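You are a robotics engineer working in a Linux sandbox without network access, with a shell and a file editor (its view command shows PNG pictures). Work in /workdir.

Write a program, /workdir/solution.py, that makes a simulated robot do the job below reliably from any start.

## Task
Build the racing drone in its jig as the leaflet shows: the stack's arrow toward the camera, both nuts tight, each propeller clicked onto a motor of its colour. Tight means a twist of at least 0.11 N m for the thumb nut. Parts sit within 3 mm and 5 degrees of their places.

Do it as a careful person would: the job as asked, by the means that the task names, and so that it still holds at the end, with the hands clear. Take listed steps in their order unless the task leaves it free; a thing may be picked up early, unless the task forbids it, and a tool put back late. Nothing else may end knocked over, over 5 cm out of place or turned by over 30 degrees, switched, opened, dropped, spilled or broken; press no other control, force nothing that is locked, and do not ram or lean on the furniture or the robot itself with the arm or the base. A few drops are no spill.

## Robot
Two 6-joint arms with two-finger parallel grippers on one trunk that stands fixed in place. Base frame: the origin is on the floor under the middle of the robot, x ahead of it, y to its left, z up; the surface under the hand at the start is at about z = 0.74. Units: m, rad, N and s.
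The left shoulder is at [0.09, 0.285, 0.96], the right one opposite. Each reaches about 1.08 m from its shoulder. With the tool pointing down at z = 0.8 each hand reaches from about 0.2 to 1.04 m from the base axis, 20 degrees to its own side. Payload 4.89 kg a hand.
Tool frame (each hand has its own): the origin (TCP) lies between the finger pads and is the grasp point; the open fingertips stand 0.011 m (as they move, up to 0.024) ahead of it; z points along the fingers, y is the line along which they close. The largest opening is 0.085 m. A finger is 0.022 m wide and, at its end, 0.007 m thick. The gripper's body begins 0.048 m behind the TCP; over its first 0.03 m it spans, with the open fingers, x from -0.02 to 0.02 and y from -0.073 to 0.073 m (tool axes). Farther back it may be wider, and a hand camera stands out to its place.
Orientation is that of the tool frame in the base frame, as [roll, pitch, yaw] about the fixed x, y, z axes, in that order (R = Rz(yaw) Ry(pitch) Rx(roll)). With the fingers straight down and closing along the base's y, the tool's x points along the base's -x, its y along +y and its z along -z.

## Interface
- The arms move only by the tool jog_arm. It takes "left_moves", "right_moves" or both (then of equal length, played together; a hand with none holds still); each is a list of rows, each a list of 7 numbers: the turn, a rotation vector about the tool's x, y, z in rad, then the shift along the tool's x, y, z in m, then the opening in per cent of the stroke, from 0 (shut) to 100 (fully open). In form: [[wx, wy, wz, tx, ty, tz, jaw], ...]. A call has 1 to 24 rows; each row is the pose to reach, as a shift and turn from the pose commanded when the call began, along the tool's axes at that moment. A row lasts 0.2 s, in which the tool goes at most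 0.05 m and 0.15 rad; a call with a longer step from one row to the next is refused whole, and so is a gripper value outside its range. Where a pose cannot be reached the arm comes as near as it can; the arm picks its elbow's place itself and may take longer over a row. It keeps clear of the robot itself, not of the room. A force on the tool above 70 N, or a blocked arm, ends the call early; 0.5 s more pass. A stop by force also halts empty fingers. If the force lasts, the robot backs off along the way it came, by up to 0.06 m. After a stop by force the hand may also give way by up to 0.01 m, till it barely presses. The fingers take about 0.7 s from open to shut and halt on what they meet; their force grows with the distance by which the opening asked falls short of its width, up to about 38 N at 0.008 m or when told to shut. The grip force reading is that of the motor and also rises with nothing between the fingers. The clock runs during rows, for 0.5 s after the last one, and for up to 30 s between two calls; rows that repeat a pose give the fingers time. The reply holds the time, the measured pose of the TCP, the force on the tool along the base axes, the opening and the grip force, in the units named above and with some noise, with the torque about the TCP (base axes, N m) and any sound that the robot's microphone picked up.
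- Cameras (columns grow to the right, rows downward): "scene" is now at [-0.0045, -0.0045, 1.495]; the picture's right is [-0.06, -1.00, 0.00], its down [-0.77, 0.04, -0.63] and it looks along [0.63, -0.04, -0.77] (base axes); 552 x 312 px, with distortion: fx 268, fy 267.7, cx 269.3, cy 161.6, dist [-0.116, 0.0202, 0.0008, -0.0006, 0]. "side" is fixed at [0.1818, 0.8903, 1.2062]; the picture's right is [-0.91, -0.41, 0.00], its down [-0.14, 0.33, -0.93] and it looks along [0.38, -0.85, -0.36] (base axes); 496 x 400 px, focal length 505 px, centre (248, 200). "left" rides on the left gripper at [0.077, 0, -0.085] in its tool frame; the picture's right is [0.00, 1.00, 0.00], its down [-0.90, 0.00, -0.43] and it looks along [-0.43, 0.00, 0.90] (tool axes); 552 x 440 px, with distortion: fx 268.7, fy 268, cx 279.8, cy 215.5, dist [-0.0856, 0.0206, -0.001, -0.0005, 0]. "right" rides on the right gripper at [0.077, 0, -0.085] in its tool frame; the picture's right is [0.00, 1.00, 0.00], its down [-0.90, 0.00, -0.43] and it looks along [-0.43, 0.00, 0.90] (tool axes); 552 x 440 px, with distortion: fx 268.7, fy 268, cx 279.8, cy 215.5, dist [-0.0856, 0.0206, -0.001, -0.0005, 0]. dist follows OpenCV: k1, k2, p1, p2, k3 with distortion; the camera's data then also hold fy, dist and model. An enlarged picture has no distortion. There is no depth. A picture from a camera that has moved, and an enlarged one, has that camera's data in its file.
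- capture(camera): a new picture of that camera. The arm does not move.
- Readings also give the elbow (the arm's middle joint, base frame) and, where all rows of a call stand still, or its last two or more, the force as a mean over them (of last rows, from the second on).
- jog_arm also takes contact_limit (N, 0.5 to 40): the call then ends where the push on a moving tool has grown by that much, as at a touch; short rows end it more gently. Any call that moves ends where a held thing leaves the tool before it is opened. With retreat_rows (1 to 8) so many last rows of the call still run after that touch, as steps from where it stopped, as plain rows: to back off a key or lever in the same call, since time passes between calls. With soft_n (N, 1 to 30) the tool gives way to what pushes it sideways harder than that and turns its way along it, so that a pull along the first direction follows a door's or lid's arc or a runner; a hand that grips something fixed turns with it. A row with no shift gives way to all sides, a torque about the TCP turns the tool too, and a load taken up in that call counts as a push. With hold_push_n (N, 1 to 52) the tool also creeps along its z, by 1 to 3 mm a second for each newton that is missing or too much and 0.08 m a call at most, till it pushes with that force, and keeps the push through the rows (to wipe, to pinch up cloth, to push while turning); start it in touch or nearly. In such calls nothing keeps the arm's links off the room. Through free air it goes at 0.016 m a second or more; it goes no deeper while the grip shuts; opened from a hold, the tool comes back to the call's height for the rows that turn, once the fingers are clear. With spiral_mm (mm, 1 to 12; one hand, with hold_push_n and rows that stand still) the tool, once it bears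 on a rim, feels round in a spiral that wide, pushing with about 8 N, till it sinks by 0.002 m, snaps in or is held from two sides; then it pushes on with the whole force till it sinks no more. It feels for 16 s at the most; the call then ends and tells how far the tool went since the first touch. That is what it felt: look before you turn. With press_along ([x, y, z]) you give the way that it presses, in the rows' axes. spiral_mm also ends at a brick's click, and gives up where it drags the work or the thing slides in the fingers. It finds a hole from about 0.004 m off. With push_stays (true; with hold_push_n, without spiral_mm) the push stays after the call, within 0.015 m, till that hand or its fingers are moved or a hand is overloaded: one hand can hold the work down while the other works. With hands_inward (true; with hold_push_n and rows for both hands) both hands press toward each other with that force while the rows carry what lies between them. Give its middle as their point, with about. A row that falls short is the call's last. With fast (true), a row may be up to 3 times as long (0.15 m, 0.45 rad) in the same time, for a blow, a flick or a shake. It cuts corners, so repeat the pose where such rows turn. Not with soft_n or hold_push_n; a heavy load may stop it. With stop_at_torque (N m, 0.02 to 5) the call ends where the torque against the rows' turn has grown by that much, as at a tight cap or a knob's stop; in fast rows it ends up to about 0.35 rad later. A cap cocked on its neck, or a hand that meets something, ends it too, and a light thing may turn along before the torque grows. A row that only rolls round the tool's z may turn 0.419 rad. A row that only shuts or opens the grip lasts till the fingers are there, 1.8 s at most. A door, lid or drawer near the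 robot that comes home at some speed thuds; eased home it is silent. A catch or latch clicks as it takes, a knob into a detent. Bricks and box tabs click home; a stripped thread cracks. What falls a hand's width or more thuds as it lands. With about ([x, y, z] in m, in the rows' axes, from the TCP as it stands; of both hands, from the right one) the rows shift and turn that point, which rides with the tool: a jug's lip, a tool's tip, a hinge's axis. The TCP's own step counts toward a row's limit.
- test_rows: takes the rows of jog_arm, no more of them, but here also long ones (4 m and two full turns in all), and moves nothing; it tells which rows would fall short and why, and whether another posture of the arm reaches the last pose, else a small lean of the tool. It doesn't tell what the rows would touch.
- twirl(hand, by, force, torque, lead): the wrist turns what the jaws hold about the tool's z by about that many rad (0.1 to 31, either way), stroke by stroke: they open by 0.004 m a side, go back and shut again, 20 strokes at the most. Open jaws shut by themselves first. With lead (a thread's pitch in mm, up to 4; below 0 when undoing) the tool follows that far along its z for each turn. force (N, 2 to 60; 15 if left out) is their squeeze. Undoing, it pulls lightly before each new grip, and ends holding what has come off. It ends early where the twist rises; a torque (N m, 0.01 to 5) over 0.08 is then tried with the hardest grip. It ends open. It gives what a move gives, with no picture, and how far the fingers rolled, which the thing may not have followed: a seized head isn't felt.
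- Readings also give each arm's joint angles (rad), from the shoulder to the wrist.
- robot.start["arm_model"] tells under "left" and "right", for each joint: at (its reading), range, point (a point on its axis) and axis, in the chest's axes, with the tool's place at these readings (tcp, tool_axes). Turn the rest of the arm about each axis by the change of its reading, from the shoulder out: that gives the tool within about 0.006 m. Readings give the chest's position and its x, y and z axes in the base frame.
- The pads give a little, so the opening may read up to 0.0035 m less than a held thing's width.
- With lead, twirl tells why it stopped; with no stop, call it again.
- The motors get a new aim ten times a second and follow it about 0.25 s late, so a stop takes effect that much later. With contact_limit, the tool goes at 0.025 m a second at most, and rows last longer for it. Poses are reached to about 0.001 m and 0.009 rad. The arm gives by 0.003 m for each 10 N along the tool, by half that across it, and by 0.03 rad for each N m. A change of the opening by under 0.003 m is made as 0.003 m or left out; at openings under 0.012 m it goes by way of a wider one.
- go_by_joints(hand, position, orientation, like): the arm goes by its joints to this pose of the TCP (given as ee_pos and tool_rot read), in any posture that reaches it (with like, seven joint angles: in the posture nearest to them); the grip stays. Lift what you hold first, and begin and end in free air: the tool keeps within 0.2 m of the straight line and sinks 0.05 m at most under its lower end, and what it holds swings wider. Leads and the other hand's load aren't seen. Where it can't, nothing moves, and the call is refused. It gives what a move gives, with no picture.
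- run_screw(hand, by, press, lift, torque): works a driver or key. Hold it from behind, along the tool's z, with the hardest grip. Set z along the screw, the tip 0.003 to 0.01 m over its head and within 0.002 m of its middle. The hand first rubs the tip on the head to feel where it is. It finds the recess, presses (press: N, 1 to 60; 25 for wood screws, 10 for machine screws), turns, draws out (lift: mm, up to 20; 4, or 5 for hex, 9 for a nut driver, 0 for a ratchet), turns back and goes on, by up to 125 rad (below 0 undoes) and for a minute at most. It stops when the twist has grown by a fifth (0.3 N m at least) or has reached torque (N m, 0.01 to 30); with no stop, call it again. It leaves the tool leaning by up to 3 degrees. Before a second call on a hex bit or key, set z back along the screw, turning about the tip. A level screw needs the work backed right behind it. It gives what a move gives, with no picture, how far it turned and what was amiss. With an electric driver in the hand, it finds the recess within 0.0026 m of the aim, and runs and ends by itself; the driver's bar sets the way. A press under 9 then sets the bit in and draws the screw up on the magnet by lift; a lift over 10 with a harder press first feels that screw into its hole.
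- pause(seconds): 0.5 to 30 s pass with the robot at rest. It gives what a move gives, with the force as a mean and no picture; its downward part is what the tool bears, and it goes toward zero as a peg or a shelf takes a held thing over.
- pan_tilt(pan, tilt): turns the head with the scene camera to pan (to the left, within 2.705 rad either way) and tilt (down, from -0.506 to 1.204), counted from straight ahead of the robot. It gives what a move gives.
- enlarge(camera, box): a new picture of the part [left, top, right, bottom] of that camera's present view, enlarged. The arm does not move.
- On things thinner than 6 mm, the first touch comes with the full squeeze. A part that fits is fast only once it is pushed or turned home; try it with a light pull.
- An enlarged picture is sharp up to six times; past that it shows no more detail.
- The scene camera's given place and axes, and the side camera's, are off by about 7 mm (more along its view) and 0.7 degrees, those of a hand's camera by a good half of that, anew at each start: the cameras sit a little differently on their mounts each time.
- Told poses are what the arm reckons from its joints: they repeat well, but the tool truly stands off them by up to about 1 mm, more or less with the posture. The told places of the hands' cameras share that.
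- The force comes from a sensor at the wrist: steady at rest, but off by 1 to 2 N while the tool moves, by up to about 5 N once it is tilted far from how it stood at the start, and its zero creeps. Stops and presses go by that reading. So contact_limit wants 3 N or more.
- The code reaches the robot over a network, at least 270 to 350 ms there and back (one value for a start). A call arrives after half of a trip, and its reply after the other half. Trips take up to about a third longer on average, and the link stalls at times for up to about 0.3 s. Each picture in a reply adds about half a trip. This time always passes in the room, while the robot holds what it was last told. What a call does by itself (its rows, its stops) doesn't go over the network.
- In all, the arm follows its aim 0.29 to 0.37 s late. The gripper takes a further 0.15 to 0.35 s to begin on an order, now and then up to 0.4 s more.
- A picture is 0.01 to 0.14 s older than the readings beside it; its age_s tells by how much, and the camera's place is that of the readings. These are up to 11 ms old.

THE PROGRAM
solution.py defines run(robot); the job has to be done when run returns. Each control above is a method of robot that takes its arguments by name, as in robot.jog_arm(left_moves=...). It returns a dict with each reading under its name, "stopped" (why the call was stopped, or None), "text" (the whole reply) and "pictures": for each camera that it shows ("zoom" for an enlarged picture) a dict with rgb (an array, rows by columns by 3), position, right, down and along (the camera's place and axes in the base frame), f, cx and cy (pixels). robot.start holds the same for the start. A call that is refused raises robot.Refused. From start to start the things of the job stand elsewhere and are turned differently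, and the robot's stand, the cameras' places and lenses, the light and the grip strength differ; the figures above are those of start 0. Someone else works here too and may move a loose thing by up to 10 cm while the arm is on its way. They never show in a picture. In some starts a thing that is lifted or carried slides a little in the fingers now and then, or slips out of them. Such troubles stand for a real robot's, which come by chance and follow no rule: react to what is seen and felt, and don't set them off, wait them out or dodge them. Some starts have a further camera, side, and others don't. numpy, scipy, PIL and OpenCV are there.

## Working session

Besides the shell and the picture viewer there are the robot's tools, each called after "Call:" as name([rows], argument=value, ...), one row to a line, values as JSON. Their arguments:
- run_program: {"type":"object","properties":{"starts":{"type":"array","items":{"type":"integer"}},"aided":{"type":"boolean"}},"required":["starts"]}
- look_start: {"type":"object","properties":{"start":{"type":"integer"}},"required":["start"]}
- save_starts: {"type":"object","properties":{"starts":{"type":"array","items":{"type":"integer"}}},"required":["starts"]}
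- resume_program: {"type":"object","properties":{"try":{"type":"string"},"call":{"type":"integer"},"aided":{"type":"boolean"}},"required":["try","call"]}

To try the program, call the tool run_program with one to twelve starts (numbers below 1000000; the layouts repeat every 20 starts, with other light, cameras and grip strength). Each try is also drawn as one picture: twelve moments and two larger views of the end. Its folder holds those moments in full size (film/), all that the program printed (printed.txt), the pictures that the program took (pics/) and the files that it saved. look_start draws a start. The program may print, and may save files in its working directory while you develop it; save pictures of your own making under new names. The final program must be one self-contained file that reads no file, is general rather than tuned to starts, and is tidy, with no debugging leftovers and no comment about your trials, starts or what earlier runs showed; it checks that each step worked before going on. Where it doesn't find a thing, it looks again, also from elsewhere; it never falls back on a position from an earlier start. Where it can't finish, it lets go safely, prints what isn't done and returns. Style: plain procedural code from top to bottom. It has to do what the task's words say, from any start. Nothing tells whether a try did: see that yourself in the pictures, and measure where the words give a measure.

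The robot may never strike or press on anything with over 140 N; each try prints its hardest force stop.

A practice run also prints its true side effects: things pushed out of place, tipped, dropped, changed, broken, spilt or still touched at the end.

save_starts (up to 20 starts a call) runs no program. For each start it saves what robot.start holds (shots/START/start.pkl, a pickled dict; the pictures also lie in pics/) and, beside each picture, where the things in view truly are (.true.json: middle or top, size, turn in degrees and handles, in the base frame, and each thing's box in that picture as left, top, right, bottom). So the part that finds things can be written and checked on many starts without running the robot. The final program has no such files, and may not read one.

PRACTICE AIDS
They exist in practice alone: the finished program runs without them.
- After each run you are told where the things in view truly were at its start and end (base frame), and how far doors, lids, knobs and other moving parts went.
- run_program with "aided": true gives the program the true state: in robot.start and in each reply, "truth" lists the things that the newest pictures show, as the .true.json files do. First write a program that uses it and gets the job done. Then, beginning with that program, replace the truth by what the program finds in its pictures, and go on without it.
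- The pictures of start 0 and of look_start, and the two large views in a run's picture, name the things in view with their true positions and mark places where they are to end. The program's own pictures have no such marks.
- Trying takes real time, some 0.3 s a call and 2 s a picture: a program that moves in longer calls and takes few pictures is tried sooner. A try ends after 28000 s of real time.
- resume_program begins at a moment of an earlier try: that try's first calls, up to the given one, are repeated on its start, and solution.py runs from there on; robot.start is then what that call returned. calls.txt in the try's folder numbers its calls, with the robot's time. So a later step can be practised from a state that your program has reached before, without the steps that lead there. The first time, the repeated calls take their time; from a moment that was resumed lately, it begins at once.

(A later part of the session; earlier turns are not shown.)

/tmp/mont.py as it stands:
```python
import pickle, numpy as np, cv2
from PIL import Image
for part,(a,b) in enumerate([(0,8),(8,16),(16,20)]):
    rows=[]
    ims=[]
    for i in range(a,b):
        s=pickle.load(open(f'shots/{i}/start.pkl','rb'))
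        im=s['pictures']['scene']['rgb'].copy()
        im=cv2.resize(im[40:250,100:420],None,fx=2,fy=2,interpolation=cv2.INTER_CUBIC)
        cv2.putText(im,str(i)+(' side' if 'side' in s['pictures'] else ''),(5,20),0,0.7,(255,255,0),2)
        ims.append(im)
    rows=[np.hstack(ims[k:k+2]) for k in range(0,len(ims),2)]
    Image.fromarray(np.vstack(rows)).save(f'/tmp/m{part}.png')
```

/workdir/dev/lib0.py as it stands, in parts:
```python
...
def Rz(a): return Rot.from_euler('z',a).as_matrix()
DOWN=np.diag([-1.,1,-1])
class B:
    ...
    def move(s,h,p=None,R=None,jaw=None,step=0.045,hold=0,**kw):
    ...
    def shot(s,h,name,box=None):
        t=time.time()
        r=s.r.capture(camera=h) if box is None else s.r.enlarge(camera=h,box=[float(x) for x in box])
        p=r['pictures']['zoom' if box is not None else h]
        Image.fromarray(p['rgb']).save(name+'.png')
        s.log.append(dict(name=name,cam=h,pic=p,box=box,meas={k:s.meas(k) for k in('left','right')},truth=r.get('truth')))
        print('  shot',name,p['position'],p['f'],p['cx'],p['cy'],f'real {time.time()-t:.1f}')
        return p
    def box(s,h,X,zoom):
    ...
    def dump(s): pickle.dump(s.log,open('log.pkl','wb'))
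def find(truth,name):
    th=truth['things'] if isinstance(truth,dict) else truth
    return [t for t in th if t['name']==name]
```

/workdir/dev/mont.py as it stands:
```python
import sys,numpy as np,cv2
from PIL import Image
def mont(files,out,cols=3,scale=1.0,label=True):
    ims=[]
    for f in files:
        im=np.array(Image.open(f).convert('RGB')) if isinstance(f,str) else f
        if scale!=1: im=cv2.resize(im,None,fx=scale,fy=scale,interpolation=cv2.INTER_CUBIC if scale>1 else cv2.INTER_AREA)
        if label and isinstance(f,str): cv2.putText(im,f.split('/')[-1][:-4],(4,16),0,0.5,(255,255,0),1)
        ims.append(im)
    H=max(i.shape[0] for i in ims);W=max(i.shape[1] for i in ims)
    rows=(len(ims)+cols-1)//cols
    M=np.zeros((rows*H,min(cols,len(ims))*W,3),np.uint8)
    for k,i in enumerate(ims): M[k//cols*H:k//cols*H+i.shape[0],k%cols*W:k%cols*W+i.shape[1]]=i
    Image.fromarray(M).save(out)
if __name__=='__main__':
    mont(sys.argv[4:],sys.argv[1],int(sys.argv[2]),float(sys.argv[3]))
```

View /tmp/a.png

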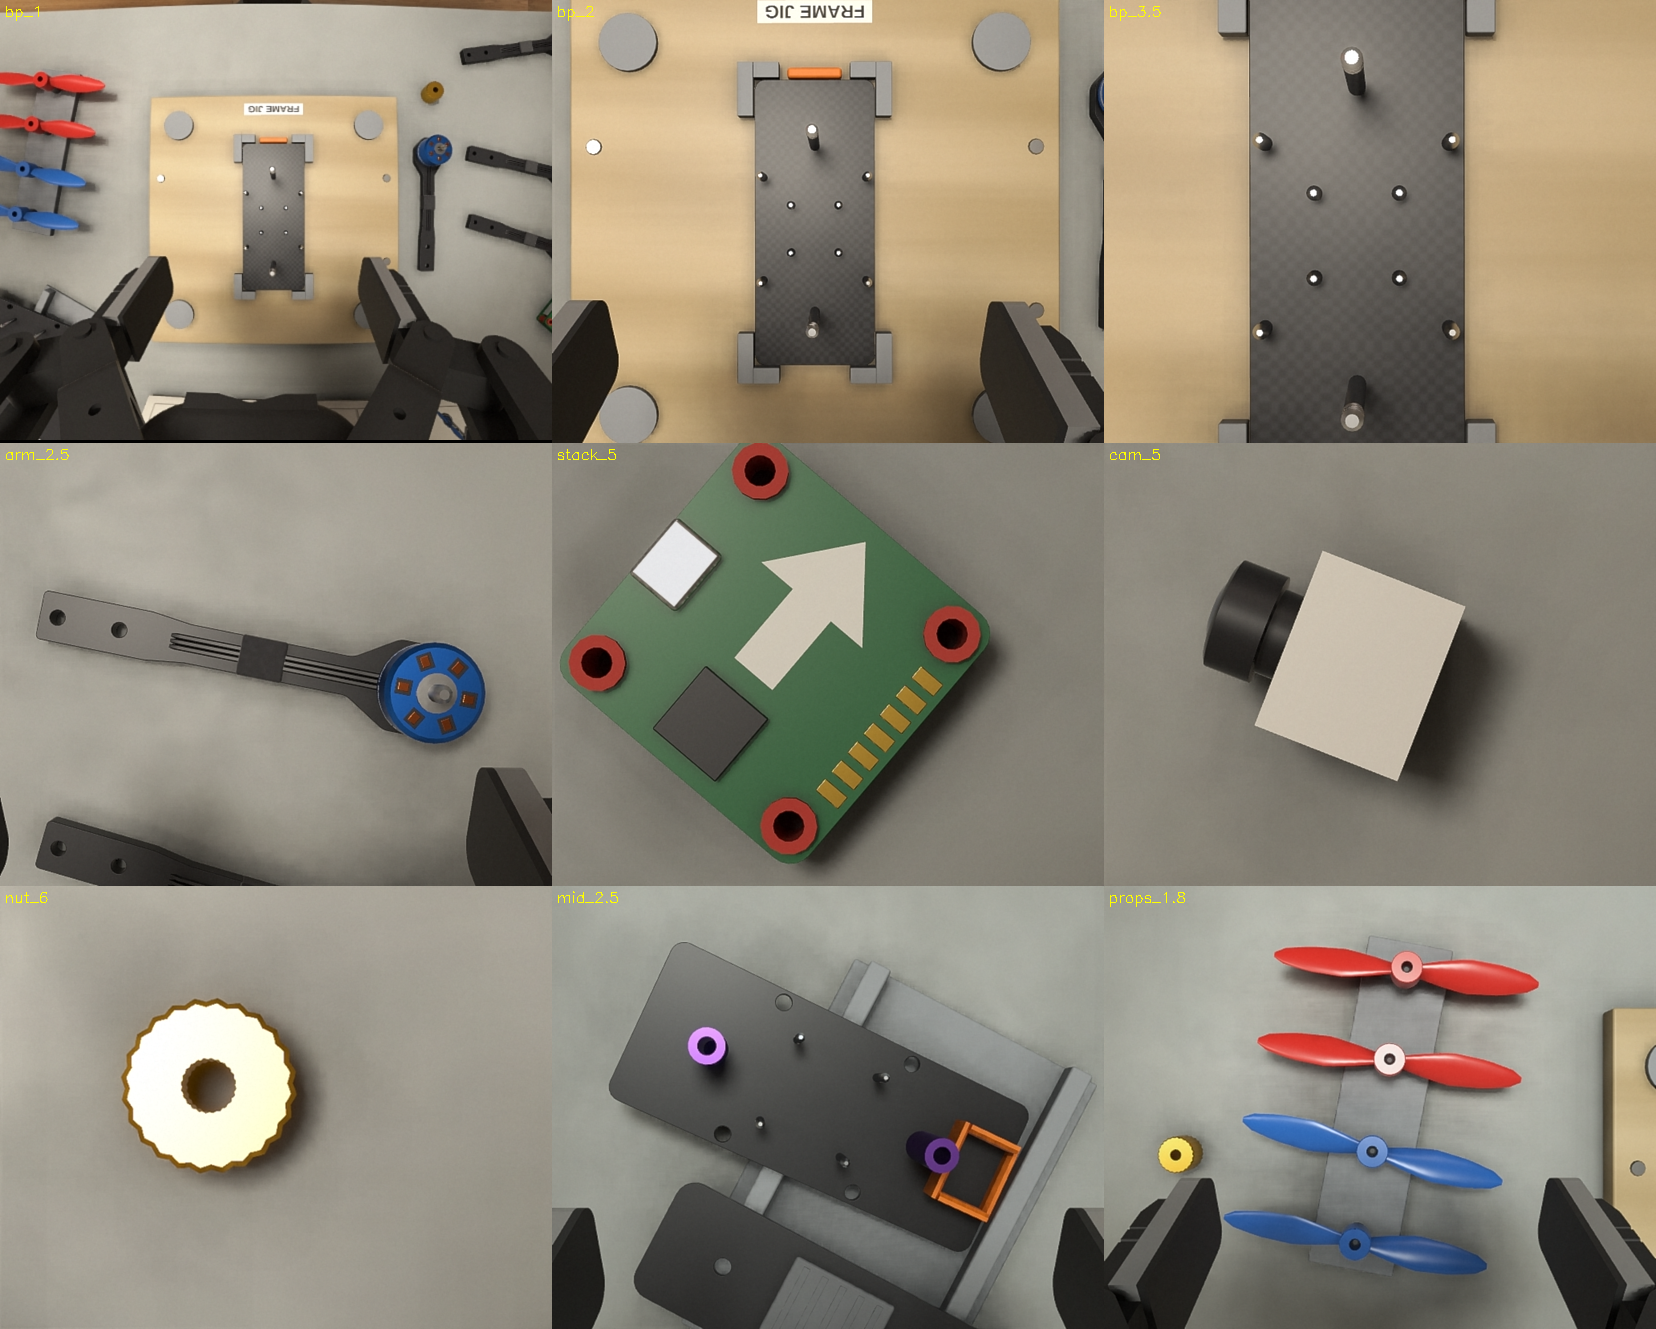

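```bash
cd /workdir/dev; python3 - <<'E'
import json,glob
T={}
for f in glob.glob('../shots/*/pics/000_*.true.json'):
    s=int(f.split('/')[2])
    for t in json.load(open(f))['things']:
        T.setdefault(s,{})[(t['name'],tuple(t['centre']))]=t
for s in sorted(T):
    o=[(k[0][:12],k[1],t['yaw'],t['size']) for k,t in T[s].items() if any(w in k[0] for w in('bottom','leaflet','jig'))]
    print(s,o)
print(set(k[0] for s in T for k in T[s]))
for k,t in T[16].items(): print(t)
E
cat > e2.py <<'E'
def run(robot):
    b=B(robot)
    T=robot.start['truth']
    def look(h,X,name,dist=0.13,yaw=0,zooms=(2,),view=25.5):
        tilt=0.4452-np.radians(view)
        R=Rz(np.radians(yaw))@DOWN@Rot.from_euler('y',tilt).as_matrix()
        al=R@np.array([-np.sin(0.4452),0,np.cos(0.4452)])
        p=np.array(X)-al*dist-R@[0.077,0,-0.085]
        b.move(h,p,R,hold=1)
        for z in zooms:
            if isinstance(z,tuple): b.shot(h,f'{name}_{yaw}_{view:.0f}_{z[2]}',b.box(h,np.array(X)+z[1],z[0]))
            else: b.shot(h,f'{name}_{yaw}_{view:.0f}_{z}',None if z==1 else b.box(h,X,z))
    b.move('right',[0.5,-0.4,1.0],DOWN)
    bp=np.array(find(T,'bottom plate')[0]['centre']); bp[2]=0.765
    for yaw,view in((0,25.5),(-70,25.5),(-140,25.5),(-90,0),(70,25.5),(130,10)):
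        look('left',bp,'bp',0.22,yaw,(1.6,2.8),view)
    look('left',bp,'bp',0.22,0,(),25.5)
    look('left',bp,'bp',0.22,-75,(2.2,(6,[0.04,0,0.015],'far'),(6,[-0.04,0,0.015],'near')),62)
    b.move('left',b.cmd['left'][0]+[0,0.1,0.08])
    def cur(name,k=0):
        return np.array(find(T,name)[k]['centre'])
    X=cur('red motor arm',1)
    for yaw,view in((-90,60),(-90,25.5),(0,25.5),(0,0)):
        look('left',X,'arm',0.2 ,yaw,(2.6,(6,[-0.052,0,0],'m'),(6,[0.045,0,-0.012],'r')) if view!=25.5 else (2.6,),view)
    for nm,n in(('flight stack','stack'),('flight camera','cam'),('thumb nut','nut')):
        X=cur(nm,1 if n=='nut' else 0)
        for yaw,view in((0,0),(0,60),(-80,60),(-80,25.5)):
            look('left',X,n,0.2,yaw,(5.5,),view)
    b.move('left',[0.5,0.45,1.0],DOWN)
    X=cur('mid plate')
    for yaw,view in((0,0),(0,25.5),(90,25.5),(50,60)):
        look('right',X,'mid',0.22,yaw,(2.6,(6,[-0.02,0.04,0],'f')),view)
    X=cur('top plate')
    for yaw,view in((0,0),(30,25.5),(90,55)):
        look('right',X+[0,0,0.0],'top',0.22,yaw,(2.6,),view)
    b.move('right',b.cmd['right'][0]+[-0.1,0.0,0.05])
    X=cur('red racing propeller')
    for yaw,view in((0,0),(0,62),(70,55)):
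        look('right',X,'prop',0.2,yaw,(2.6,6),view)
    b.dump()
E
cat lib0.py e2.py > ../solution.py
```

```text
0 [('bottom plate', (0.621, 0.015, 0.776), -90.0, [0.058, 0.143, 0.049])]
1 [('racing drone', (0.744, 0.058, 0.873), -90.0, [0.42, 0.193, 0.265])]
2 []
3 [('racing drone', (0.862, -0.009, 0.873), -89.0, [0.42, 0.193, 0.265])]
4 [('bottom plate', (0.522, -0.035, 0.776), -90.0, [0.058, 0.143, 0.049])]
5 [('racing drone', (0.712, -0.04, 0.873), -91.0, [0.42, 0.193, 0.265]), ('bottom plate', (0.472, -0.085, 0.776), -90.0, [0.058, 0.143, 0.049])]
6 [('racing drone', (0.816, -0.001, 0.873), -90.0, [0.42, 0.193, 0.265])]
7 [('bottom plate', (0.472, -0.035, 0.776), -90.0, [0.058, 0.143, 0.049])]
8 []
9 [('bottom plate', (0.472, -0.085, 0.776), -90.0, [0.058, 0.143, 0.049]), ('racing drone', (0.769, -0.086, 0.873), -90.0, [0.42, 0.193, 0.265])]
10 []
11 [('bottom plate', (0.571, 0.015, 0.776), -90.0, [0.058, 0.143, 0.049])]
12 [('racing drone', (0.77, -0.058, 0.873), -90.0, [0.42, 0.193, 0.265])]
13 []
14 [('racing drone', (0.762, -0.037, 0.873), -91.0, [0.42, 0.193, 0.265])]
15 [('bottom plate', (0.522, 0.015, 0.776), -90.0, [0.058, 0.143, 0.049]), ('racing drone', (0.813, 0.049, 0.873), -91.0, [0.42, 0.193, 0.265])]
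16 [('bottom plate', (0.572, 0.015, 0.776), -90.0, [0.058, 0.143, 0.049])]
17 [('bottom plate', (0.472, 0.015, 0.776), -90.0, [0.058, 0.143, 0.049]), ('racing drone', (0.764, 0.055, 0.873), -89.0, [0.42, 0.193, 0.265])]
18 []
19 [('racing drone', (0.699, 0.115, 0.873), -93.0, [0.42, 0.193, 0.265])]
{'flight camera', 'red racing propeller', 'top plate', 'thumb nut', 'mid plate', 'propeller stand', 'bottom plate', 'racing drone leaflet', 'plate rest', 'blue racing propeller', 'flight stack', 'blue motor arm', 'red motor arm'}
{'name': 'red motor arm', 'centre': [0.445, 0.151, 0.756], 'size': [0.132, 0.029, 0.033], 'yaw': 34.0, 'tilt': 0, 'foot_top_z': [0.74, 0.773], 'box': [2, -14, 85, 69]}
{'name': 'blue motor arm', 'centre': [0.467, 0.388, 0.756], 'size': [0.132, 0.029, 0.033], 'yaw': -83.0, 'tilt': 0, 'foot_top_z': [0.74, 0.773], 'box': [168, 12, 281, 49]}
{'name': 'red motor arm', 'centre': [0.604, 0.225, 0.756], 'size': [0.132, 0.029, 0.033], 'yaw': -180.0, 'tilt': 0, 'foot_top_z': [0.74, 0.773], 'box': [93, 91, 139, 187]}
{'name': 'blue motor arm', 'centre': [0.629, 0.38, 0.756], 'size': [0.132, 0.029, 0.033], 'yaw': -69.0, 'tilt': 0, 'foot_top_z': [0.74, 0.773], 'box': [185, 135, 273, 184]}
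{'name': 'mid plate', 'centre': [0.695, -0.268, 0.766], 'size': [0.058, 0.138, 0.029], 'yaw': -151.0, 'tilt': 0, 'foot_top_z': [0.752, 0.781]}
{'name': 'top plate', 'centre': [0.771, -0.229, 0.754], 'size': [0.044, 0.132, 0.005], 'yaw': -151.0, 'tilt': 0, 'foot_top_z': [0.752, 0.757]}
{'name': 'flight stack', 'centre': [0.537, 0.351, 0.746], 'size': [0.039, 0.039, 0.012], 'yaw': 100.0, 'tilt': 0, 'foot_top_z': [0.74, 0.751], 'box': [182, 70, 221, 108]}
{'name': 'flight camera', 'centre': [0.411, 0.306, 0.751], 'size': [0.022, 0.028, 0.022], 'yaw': 109.0, 'tilt': 0, 'foot_top_z': [0.74, 0.762], 'box': [147, -17, 160, -12]}
{'name': 'red racing propeller', 'centre': [0.417, -0.264, 0.761], 'size': [0.127, 0.015, 0.01], 'yaw': 85.0, 'tilt': 0, 'foot_top_z': [0.756, 0.766]}
{'name': 'blue racing propeller', 'centre': [0.504, -0.279, 0.761], 'size': [0.127, 0.015, 0.01], 'yaw': 78.0, 'tilt': 0, 'foot_top_z': [0.756, 0.766]}
{'name': 'red racing propeller', 'centre': [0.461, -0.272, 0.761], 'size': [0.127, 0.015, 0.01], 'yaw': 83.0, 'tilt': 0, 'foot_top_z': [0.756, 0.766]}
{'name': 'blue racing propeller', 'centre': [0.548, -0.286, 0.761], 'size': [0.127, 0.015, 0.01], 'yaw': 81.0, 'tilt': 0, 'foot_top_z': [0.756, 0.766]}
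{'name': 'thumb nut', 'centre': [0.59, -0.151, 0.746], 'size': [0.018, 0.018, 0.012], 'yaw': -19.0, 'tilt': 0, 'foot_top_z': [0.74, 0.752]}
{'name': 'thumb nut', 'centre': [0.371, 0.247, 0.746], 'size': [0.018, 0.018, 0.012], 'yaw': -136.0, 'tilt': 0, 'foot_top_z': [0.74, 0.752]}
{'name': 'bottom plate', 'centre': [0.572, 0.015, 0.776], 'size': [0.058, 0.143, 0.049], 'yaw': -90.0, 'tilt': 0, 'foot_top_z': [0.752, 0.801], 'box': [-8, 127, 9, 174]}
{'name': 'propeller stand', 'centre': [0.483, -0.275, 0.751], 'size': [0.044, 0.17, 0.022], 'yaw': -99.0, 'tilt': 0, 'foot_top_z': [0.74, 0.762]}
```

Call:
run_program(starts=[16], aided=true)

```text
start 16: the program ran to its end; ended at 137 s after 90 calls; force stops 0; side effects: none; picture: runs/005_start16/film.png
truly, at the start (base frame, m): red motor arm middle [0.445, 0.151, 0.756], turned 34.0 degrees; blue motor arm middle [0.467, 0.388, 0.756], turned -83.0 degrees; red motor arm middle [0.604, 0.225, 0.756], turned -180.0 degrees; blue motor arm middle [0.629, 0.38, 0.756], turned -69.0 degrees; mid plate middle [0.695, -0.268, 0.766], turned -151.0 degrees; top plate middle [0.771, -0.229, 0.754], turned -151.0 degrees; flight stack middle [0.537, 0.351, 0.746], turned 100.0 degrees; flight camera middle [0.411, 0.306, 0.751], turned 109.0 degrees; red racing propeller middle [0.417, -0.264, 0.761], turned 85.0 degrees; blue racing propeller middle [0.504, -0.279, 0.761], turned 78.0 degrees; red racing propeller middle [0.461, -0.272, 0.761], turned 83.0 degrees; blue racing propeller middle [0.548, -0.286, 0.761], turned 81.0 degrees; thumb nut middle [0.59, -0.151, 0.746], turned -19.0 degrees; thumb nut middle [0.371, 0.247, 0.746], turned -136.0 degrees; bottom plate middle [0.572,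 0.015, 0.776], turned -90.0 degrees; propeller stand middle [0.483, -0.275, 0.751], turned -99.0 degrees
truly, at the end (base frame, m): red motor arm middle [0.445, 0.151, 0.756], turned 34.0 degrees; blue motor arm middle [0.467, 0.388, 0.756], turned -83.0 degrees; red motor arm middle [0.604, 0.225, 0.756], turned -180.0 degrees; blue motor arm middle [0.629, 0.38, 0.756], turned -69.0 degrees; mid plate middle [0.695, -0.268, 0.766], turned -151.0 degrees; top plate middle [0.771, -0.229, 0.754], turned -151.0 degrees; flight stack middle [0.537, 0.351, 0.746], turned 100.0 degrees; flight camera middle [0.411, 0.306, 0.751], turned 109.0 degrees; red racing propeller middle [0.417, -0.264, 0.761], turned 85.0 degrees; blue racing propeller middle [0.504, -0.279, 0.761], turned 78.0 degrees; red racing propeller middle [0.461, -0.272, 0.761], turned 83.0 degrees; blue racing propeller middle [0.548, -0.286, 0.761], turned 81.0 degrees; thumb nut middle [0.59, -0.151, 0.746], turned -19.0 degrees; thumb nut middle [0.371, 0.247, 0.746], turned -136.0 degrees; propeller stand middle [0.483, -0.275, 0.751], turned -99.0 degrees; bottom plate middle [0.572, 0.015, 0.776], turned -90.0 degrees
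 n=12 to [ 0.695  -0.2857  0.8796] err [-0.4     0.4244  0.0421] rot [ 2.1436  1.5892 -3.2022] F [0.1, 0.6, -0.1] open 0.0852 g 0.2 stop None pics [] real 6.5
  shot mid_90_26_2.6 [ 0.6942 -0.3624  0.9644] 683.4 277.4 223.1 real 1.7
  shot mid_90_26_f [ 0.6942 -0.3624  0.9644] 1592.0 142.1 -18.5 real 2.3
t=112.7 right n=7 to [ 0.6443 -0.3285  0.8495] err [-0.0667 -0.1384 -0.1468] rot [ 0.8462  1.0035 -0.1701] F [1.7, 2.6, -0.3] open 0.0852 g 0.1 stop None pics [] real 5.7
  shot mid_50_60_2.6 [ 0.5727 -0.414   0.876 ] 683.1 275.9 220.3 real 1.7
  shot mid_50_60_f [ 0.5728 -0.414   0.8761] 1590.4 -3.9 159.2 real 2.2
t=117.2 right n=10 to [ 0.8039 -0.229   0.8641] err [-0.1901 -0.1    -0.4263] rot [ 1.4399 -2.1989  0.9084] F [-1.2, -0.8, 0.6] open 0.0852 g 0.1 stop None pics [] real 5.7
  shot top_0_0_2.6 [ 0.7705 -0.2294  0.9732] 683.1 275.9 221.1 real 2.3
t=120.0 right n=5 to [ 0.7557 -0.2379  0.8676] err [-0.6502 -0.3378  0.2421] rot [ 1.5853 -1.5563  1.9944] F [0.9, 0.3, 0.0] open 0.0852 g 0.1 stop None pics [] real 5.5
  shot top_30_26_2.6 [ 0.6885 -0.2766  0.9523] 683.1 276.1 220.0 real 1.5
t=123.7 right n=9 to [ 0.771  -0.3003  0.8441] err [-0.4    -0.2549  0.1922] rot [ 4.2695 -1.3829  0.0093] F [-0.3, 1.8, -0.2] open 0.0852 g 0.0 stop None pics [] real 7.0
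  shot top_90_55_2.6 [ 0.7704 -0.4092  0.8799] 683.1 276.6 222.6 real 2.2
t=126.0 right n=3 to [ 0.671  -0.3003  0.8941] err [-0.2    -0.4549 -0.5078] rot [ 4.266  -4.8647 -3.9673] F [0.0, 1.0, -0.2] open 0.0852 g 0.1 stop None pics [] real 3.2
t=129.8 right n=13 to [ 0.4499 -0.264   0.8511] err [ 0.0099 -0.3    -0.1263] rot [-1.4399 -2.1989 -0.9084] F [-0.5, -0.6, 0.3] open 0.0852 g 0.1 stop None pics [] real 5.0
  shot prop_0_0_2.6 [ 0.4166 -0.2641  0.9605] 683.1 274.3 221.8 real 1.4
  shot prop_0_0_6 [ 0.4166 -0.2642  0.9605] 1604.4 272.9 222.7 real 1.7
t=133.4 right n=8 to [ 0.3529 -0.264   0.8324] err [19.8358  0.      3.748 ] rot [  0.5821 227.904   -0.2934] F [1.8, 2.0, -0.3] open 0.0852 g 0.1 stop None pics [] real 3.7
  shot prop_0_62_2.6 [ 0.2688 -0.2641  0.8835] 682.0 275.9 201.2 real 1.4
  shot prop_0_62_6 [ 0.269  -0.2641  0.8836] 1602.9 275.9 176.3 real 1.8
t=135.9 right n=9 to [ 0.3982 -0.3156  0.8396] err [-25.0019  51.6475  -3.5363] rot [  -64.5719    93.3205 -1204.2247] F [1.5, 2.2, -0.4] open 0.0852 g 0.0 stop None pics [] real 2.2
  shot prop_70_55_2.6 [ 0.2691 -0.266   0.8837] 682.3 278.8 202.2 real 1.6
  shot prop_70_55_6 [ 0.2691 -0.266   0.8837] 1602.9 282.4 178.1 real 2.1
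```

```bash
cd /workdir/runs/005_start16; ls *.png; grep -v shot printed.txt | cut -c1-200 | head -40; python3 ../../dev/mont.py /tmp/a.png 3 1 bp_-75_62_2.2.png bp_-75_62_far.png bp_-75_62_near.png bp_0_26_1.6.png bp_0_26_2.8.png bp_-140_26_2.8.png arm_-90_60_2.6.png arm_-90_60_m.png arm_-90_60_r.png;  python3 ../../dev/mont.py /tmp/b.png 3 1 arm_0_0_2.6.png arm_0_0_m.png arm_0_0_r.png stack_0_60_5.5.png stack_-80_60_5.5.png cam_0_60_5.5.png cam_-80_60_5.5.png cam_0_0_5.5.png nut_0_60_5.5.png
```

```text
arm_-90_26_2.6.png
arm_-90_60_2.6.png
arm_-90_60_m.png
arm_-90_60_r.png
arm_0_0_2.6.png
arm_0_0_m.png
arm_0_0_r.png
arm_0_26_2.6.png
bp_-140_26_1.6.png
bp_-140_26_2.8.png
bp_-70_26_1.6.png
bp_-70_26_2.8.png
bp_-75_62_2.2.png
bp_-75_62_far.png
bp_-75_62_near.png
bp_-90_0_1.6.png
bp_-90_0_2.8.png
bp_0_26_1.6.png
bp_0_26_2.8.png
bp_130_10_1.6.png
bp_130_10_2.8.png
bp_70_26_1.6.png
bp_70_26_2.8.png
cam_-80_26_5.5.png
cam_-80_60_5.5.png
cam_0_0_5.5.png
cam_0_60_5.5.png
film.png
mid_0_0_2.6.png
mid_0_0_f.png
mid_0_26_2.6.png
mid_0_26_f.png
mid_50_60_2.6.png
mid_50_60_f.png
mid_90_26_2.6.png
mid_90_26_f.png
nut_-80_26_5.5.png
nut_-80_60_5.5.png
nut_0_0_5.5.png
nut_0_60_5.5.png
prop_0_0_2.6.png
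prop_0_0_6.png
prop_0_62_2.6.png
prop_0_62_6.png
prop_70_55_2.6.png
prop_70_55_6.png
stack_-80_26_5.5.png
stack_-80_60_5.5.png
stack_0_0_5.5.png
stack_0_60_5.5.png
top_0_0_2.6.png
top_30_26_2.6.png
top_90_55_2.6.png
t=2.3 right n=7 to [ 0.5 -0.4  1. ] err [-0.7 -0.1  0.3] rot [ 3.5921 -2.0011 -0.5891] F [0.2, -0.5, -0.5] open 0.0852 g 0.0 stop None pics [] real 4.2
t=5.7 left n=11 to [0.5543 0.015  0.8786] err [-0.3756 -0.3    -0.8579] rot [-0.4073 -0.1412  0.5927] F [0.5, 0.4, 0.4] open 0.0852 g 0.0 stop None pics [] real 4.9
t=9.9 left n=9 to [0.5659 0.0317 0.8786] err [ 0.1621  0.4445 -0.5579] rot [-0.6759  1.449  -1.8621] F [-0.2, -0.1, 0.1] open 0.0852 g 0.0 stop None pics [] real 4.9
t=14.2 left n=9 to [0.5856 0.0264 0.8786] err [-0.0777  0.007  -0.3579] rot [ 2.4149 -0.4005 -0.13  ] F [0.3, -0.5, 0.2] open 0.0852 g 0.1 stop None pics [] real 5.9
t=18.1 left n=7 to [ 0.572  -0.0179  0.8751] err [ 0.5     0.4901 -0.0263] rot [ 2.7963 -4.1447 -3.7799] F [0.1, 0.7, 1.6] open 0.0852 g 0.1 stop None pics [] real 4.6
t=24.7 left n=21 to [ 0.5659 -0.0017  0.8786] err [-0.0379  0.1555 -0.1579] rot [-2.2903 -0.8641  2.8639] F [0.7, 0.2, 0.1] open 0.0852 g 0.0 stop None pics [] real 8.3
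t=28.7 left n=8 to [0.5635 0.0252 0.8792] err [-0.172   0.4367 -0.1645] rot [-0.769  -1.1573 -0.2262] F [0.8, -0.4, 0.4] open 0.0852 g 0.1 stop None pics [] real 4.1
t=34.6 left n=17 to [0.5543 0.015  0.8786] err [-0.3756  0.3     0.1421] rot [ 3.5944 -2.1382  1.596 ] F [0.0, 0.3, -0.3] open 0.0852 g 0.1 stop None pics [] real 7.6
t=38.0 left n=11 to [0.5508 0.094  0.8457] err [ 0.07    0.2924 -0.1414] rot [ 0.6583 -2.8138  4.541 ] F [0.8, 0.3, -0.7] open 0.0852 g 0.2 stop None pics [] real 6.6
t=41.5 left n=3 to [0.5508 0.194  0.9257] err [-0.73   -0.1076 -0.4414] rot [1.924  0.1767 0.6462] F [1.4, 0.2, -0.8] open 0.0852 g 0.0 stop None pics [] real 2.5
t=43.5 left n=4 to [0.604  0.2866 0.8295] err [ 0.      0.0934 -0.1468] rot [-2.0013  1.3136 -2.6995] F [1.5, 0.0, -0.5] open 0.0852 g 0.1 stop None pics [] real 4.9
t=47.5 left n=5 to [0.604  0.2341 0.8515] err [ 0.5     0.4858 -0.2062] rot [ 1.8575 -1.5943 -1.798 ] F [0.8, 0.4, 0.6] open 0.0852 g 0.0 stop None pics [] real 4.9
t=51.8 left n=12 to [0.5949 0.225  0.8515] err [ 0.0142  0.5    -0.3062] rot [ 3.596   1.8525 -3.5965] F [0.5, 0.9, 0.9] open 0.0852 g 0.1 stop None pics [] real 7.4
t=54.4 left n=4 to [0.6369 0.225  0.8461] err [-0.4901  0.6    -0.1263] rot [ 3.2427 -0.199  -0.9542] F [0.1, -1.0, 0.1] open 0.0852 g 0.2 stop None pics [] real 3.7
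t=58.3 left n=4 to [0.5699 0.351  0.8361] err [0.1099 0.4    0.1737] rot [ 3.2459 -2.1974  0.0491] F [0.0, -1.1, 0.1] open 0.0852 g 0.0 stop None pics [] real 4.9
t=61.8 left n=8 to [0.4754 0.351  0.8195] err [-0.1934  0.4    -0.1468] rot [1.314  1.9973 0.4932] F [1.7, 1.1, 0.7] open 0.0852 g 0.0 stop None pics [] real 5.3
t=65.6 left n=10 to [0.5263 0.4117 0.8195] err [-0.4021  0.6294  0.1532] rot [-2.1707 -5.0504 -2.1553] F [2.0, 0.0, -0.4] open 0.0852 g 0.0 stop None pics [] real 4.7
t=68.4 left n=5 to [0.5354 0.36   0.8415] err [-0.2173  0.4243 -0.0062] rot [ 1.5554  1.8902 -1.3275] F [0.5, 0.8, 0.6] open 0.0852 g 0.0 stop None pics [] real 4.3
t=72.5 left n=11 to [0.4439 0.306  0.8411] err [0.1099 0.4    0.2737] rot [ 3.2424 -2.2026 -3.1362] F [1.0, -0.1, 0.3] open 0.0852 g 0.0 stop None pics [] real 6.0
t=75.6 left n=8 to [0.3494 0.306  0.8245] err [25.6066  0.6     4.7532] rot [  5.1157 285.9953   1.8977] F [1.3, 0.8, 0.5] open 0.0852 g 0.2 stop None pics [] real 4.7
t=77.4 left n=10 to [0.4003 0.3667 0.8245] err [-23.4021 -58.4706   3.7532] rot [ 192.356   242.0189 1341.2995] F [0.9, 0.5, 0.6] open 0.0852 g 0.0 stop None pics [] real 2.3
t=80.2 left n=5 to [0.4094 0.315  0.8465] err [ 23.3827  -9.0757 -11.5062] rot [ 193.1202  239.7698 1340.7244] F [0.0, -0.2, 0.3] open 0.0852 g 0.0 stop None pics [] real 4.1
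t=84.3 left n=11 to [0.4039 0.247  0.8361] err [ 89.1099  39.1    -29.4263] rot [ 195.6281  239.5239 1342.3046] F [0.6, -0.5, 0.3] open 0.0852 g 0.1 stop None pics [] real 5.3
t=87.7 left n=8 to [0.3094 0.247  0.8195] err [159.4066 -53.5    -22.6468] rot [ 192.0176  240.4397 1340.9483] F [0.8, 0.1, 1.6] open 0.0852 g 0.0 stop None pics [] real 4.4
t=91.6 left n=10 to [0.3603 0.3077 0.8195] err [ 61.9979 -51.1706  -9.1468] rot [ 188.8231  237.9409 1341.6097] F [1.4, 1.6, 0.5] open 0.0852 g 0.1 stop None pics [] real 5.6
t=94.4 left n=5 to [0.3694 0.256  0.8415] err [108.7827  -1.3757 -25.1062] rot [ 195.2436  239.4055 1342.3655] F [0.1, 0.1, 0.3] open 0.0852 g 0.1 stop None pics [] real 4.2
t=98.0 left n=10 to [0.5  0.45 1.  ] err [-131.2  -26.5   14.5] rot [ 190.2244  237.9256 1341.5784] F [0.2, 0.3, -0.1] open 0.0852 g 0.2 stop None pics [] real 6.3
t=100.7 right n=7 to [ 0.7279 -0.268   0.8761] err [-0.2901  0.3    -0.4263] rot [3.2378 1.8058 2.0426] F [-1.1, -1.0, 0.2] open 0.0852 g 0.0 stop None pics [] real 5.1
t=103.9 right n=4 to [ 0.6773 -0.268   0.8796] err [-0.0756  0.4     0.2421] rot [-1.5922 -2.1414  0.4059] F [0.7, -0.6, 0.1] open 0.0852 g 0.0 stop None pics [] real 3.8
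t=108.8 right n=12 to [ 0.695  -0.2857  0.8796] err [-0.4     0.4244  0.0421] rot [ 2.1436  1.5892 -3.2022] F [0.1, 0.6, -0.1] open 0.0852 g 0.2 stop None pics [] real 6.5
t=112.7 right n=7 to [ 0.6443 -0.3285  0.8495] err [-0.0667 -0.1384 -0.1468] rot [ 0.8462  1.0035 -0.1701] F [1.7, 2.6, -0.3] open 0.0852 g 0.1 stop None pics [] real 5.7
t=117.2 right n=10 to [ 0.8039 -0.229   0.8641] err [-0.1901 -0.1    -0.4263] rot [ 1.4399 -2.1989  0.9084] F [-1.2, -0.8, 0.6] open 0.0852 g 0.1 stop None pics [] real 5.7
t=120.0 right n=5 to [ 0.7557 -0.2379  0.8676] err [-0.6502 -0.3378  0.2421] rot [ 1.5853 -1.5563  1.9944] F [0.9, 0.3, 0.0] open 0.0852 g 0.1 stop None pics [] real 5.5
t=123.7 right n=9 to [ 0.771  -0.3003  0.8441] err [-0.4    -0.2549  0.1922] rot [ 4.2695 -1.3829  0.0093] F [-0.3, 1.8, -0.2] open 0.0852 g 0.0 stop None pics [] real 7.0
t=126.0 right n=3 to [ 0.671  -0.3003  0.8941] err [-0.2    -0.4549 -0.5078] rot [ 4.266  -4.8647 -3.9673] F [0.0, 1.0, -0.2] open 0.0852 g 0.1 stop None pics [] real 3.2
t=129.8 right n=13 to [ 0.4499 -0.264   0.8511] err [ 0.0099 -0.3    -0.1263] rot [-1.4399 -2.1989 -0.9084] F [-0.5, -0.6, 0.3] open 0.0852 g 0.1 stop None pics [] real 5.0
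t=133.4 right n=8 to [ 0.3529 -0.264   0.8324] err [19.8358  0.      3.748 ] rot [  0.5821 227.904   -0.2934] F [1.8, 2.0, -0.3] open 0.0852 g 0.1 stop None pics [] real 3.7
t=135.9 right n=9 to [ 0.3982 -0.3156  0.8396] err [-25.0019  51.6475  -3.5363] rot [  -64.5719    93.3205 -1204.2247] F [1.5, 2.2, -0.4] open 0.0852 g 0.0 stop None pics [] real 2.2
```

View /tmp/a.png

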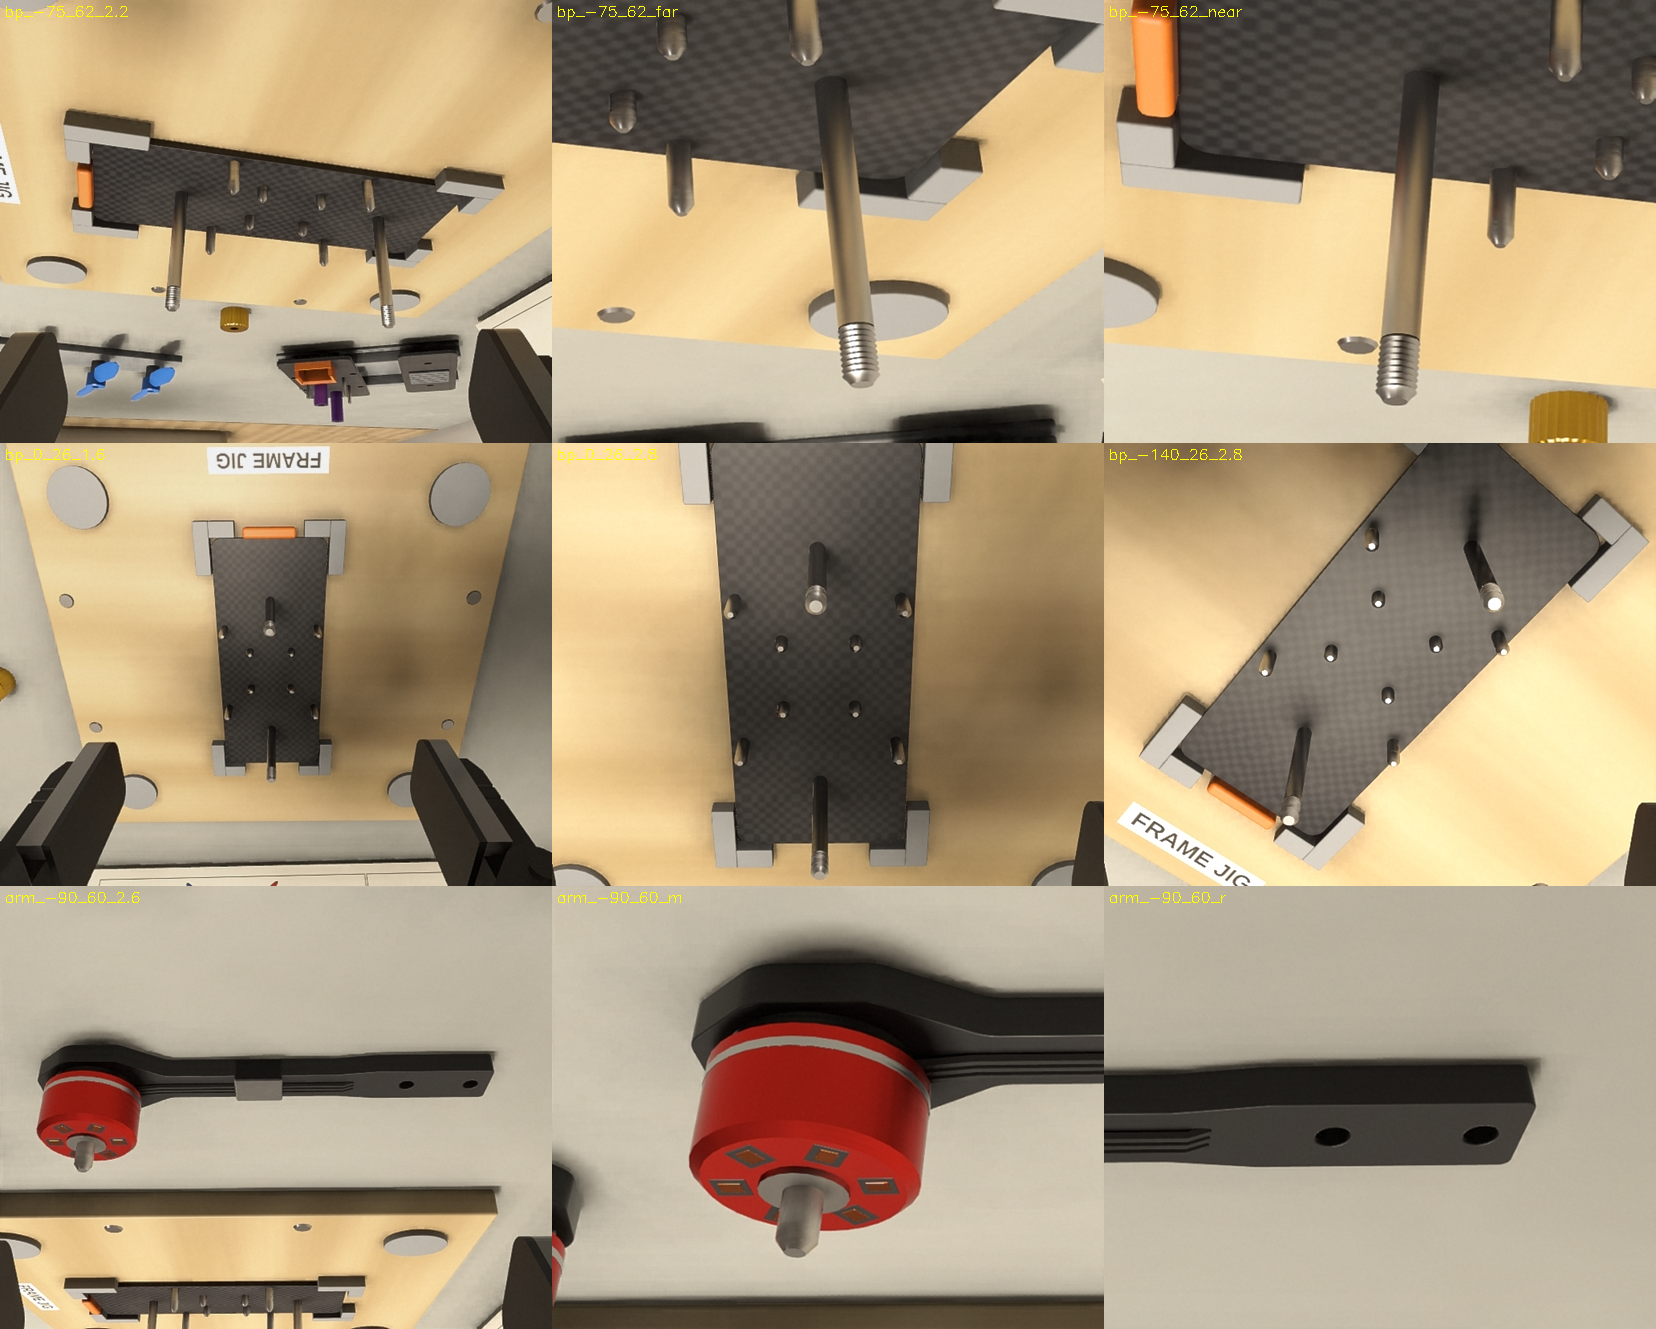

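View /tmp/b.png

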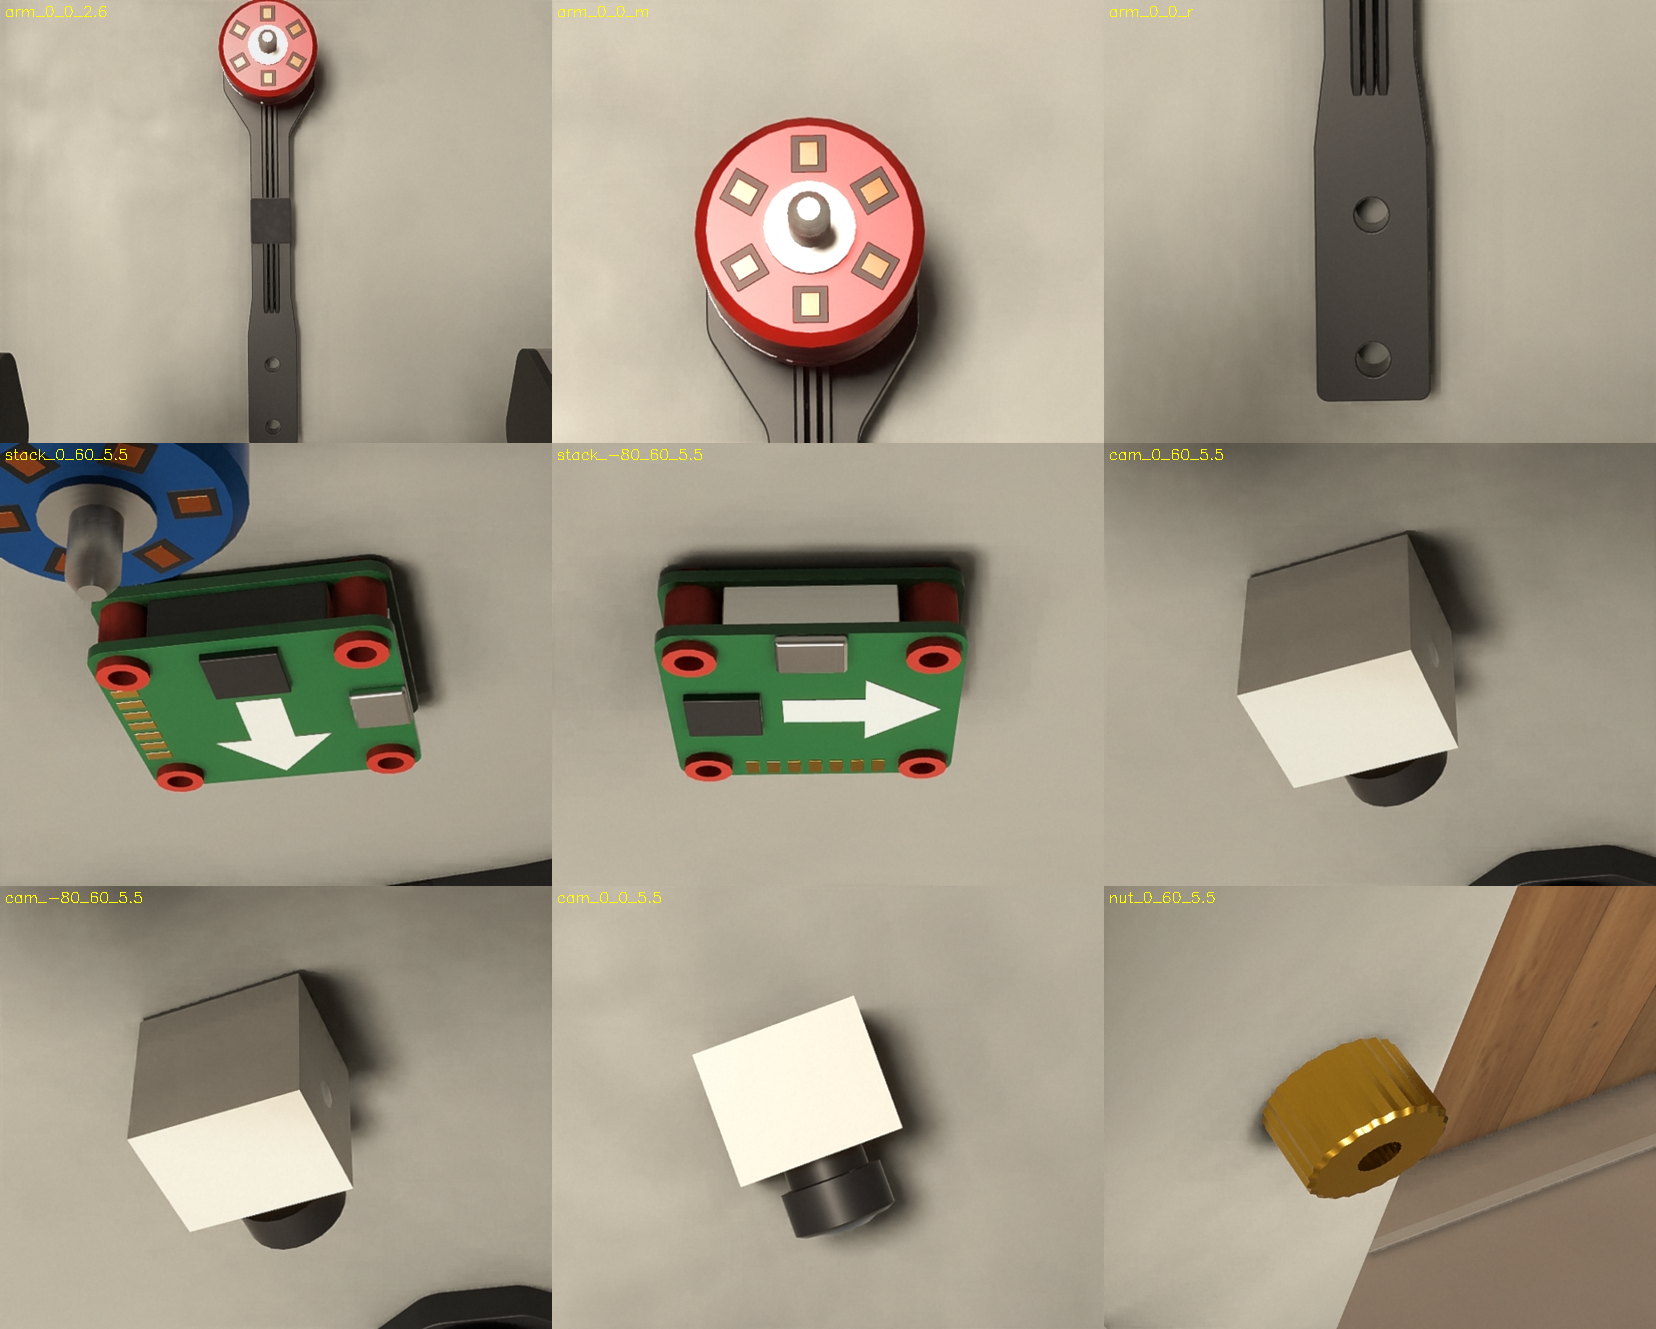

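```bash
cd /workdir/runs/005_start16; python3 ../../dev/mont.py /tmp/a.png 3 1 mid_0_0_2.6.png mid_0_26_f.png mid_50_60_2.6.png mid_50_60_f.png mid_90_26_2.6.png top_0_0_2.6.png top_90_55_2.6.png prop_0_0_2.6.png prop_0_0_6.png prop_0_62_2.6.png prop_0_62_6.png top_30_26_2.6.png
```

```text
(no output)
```

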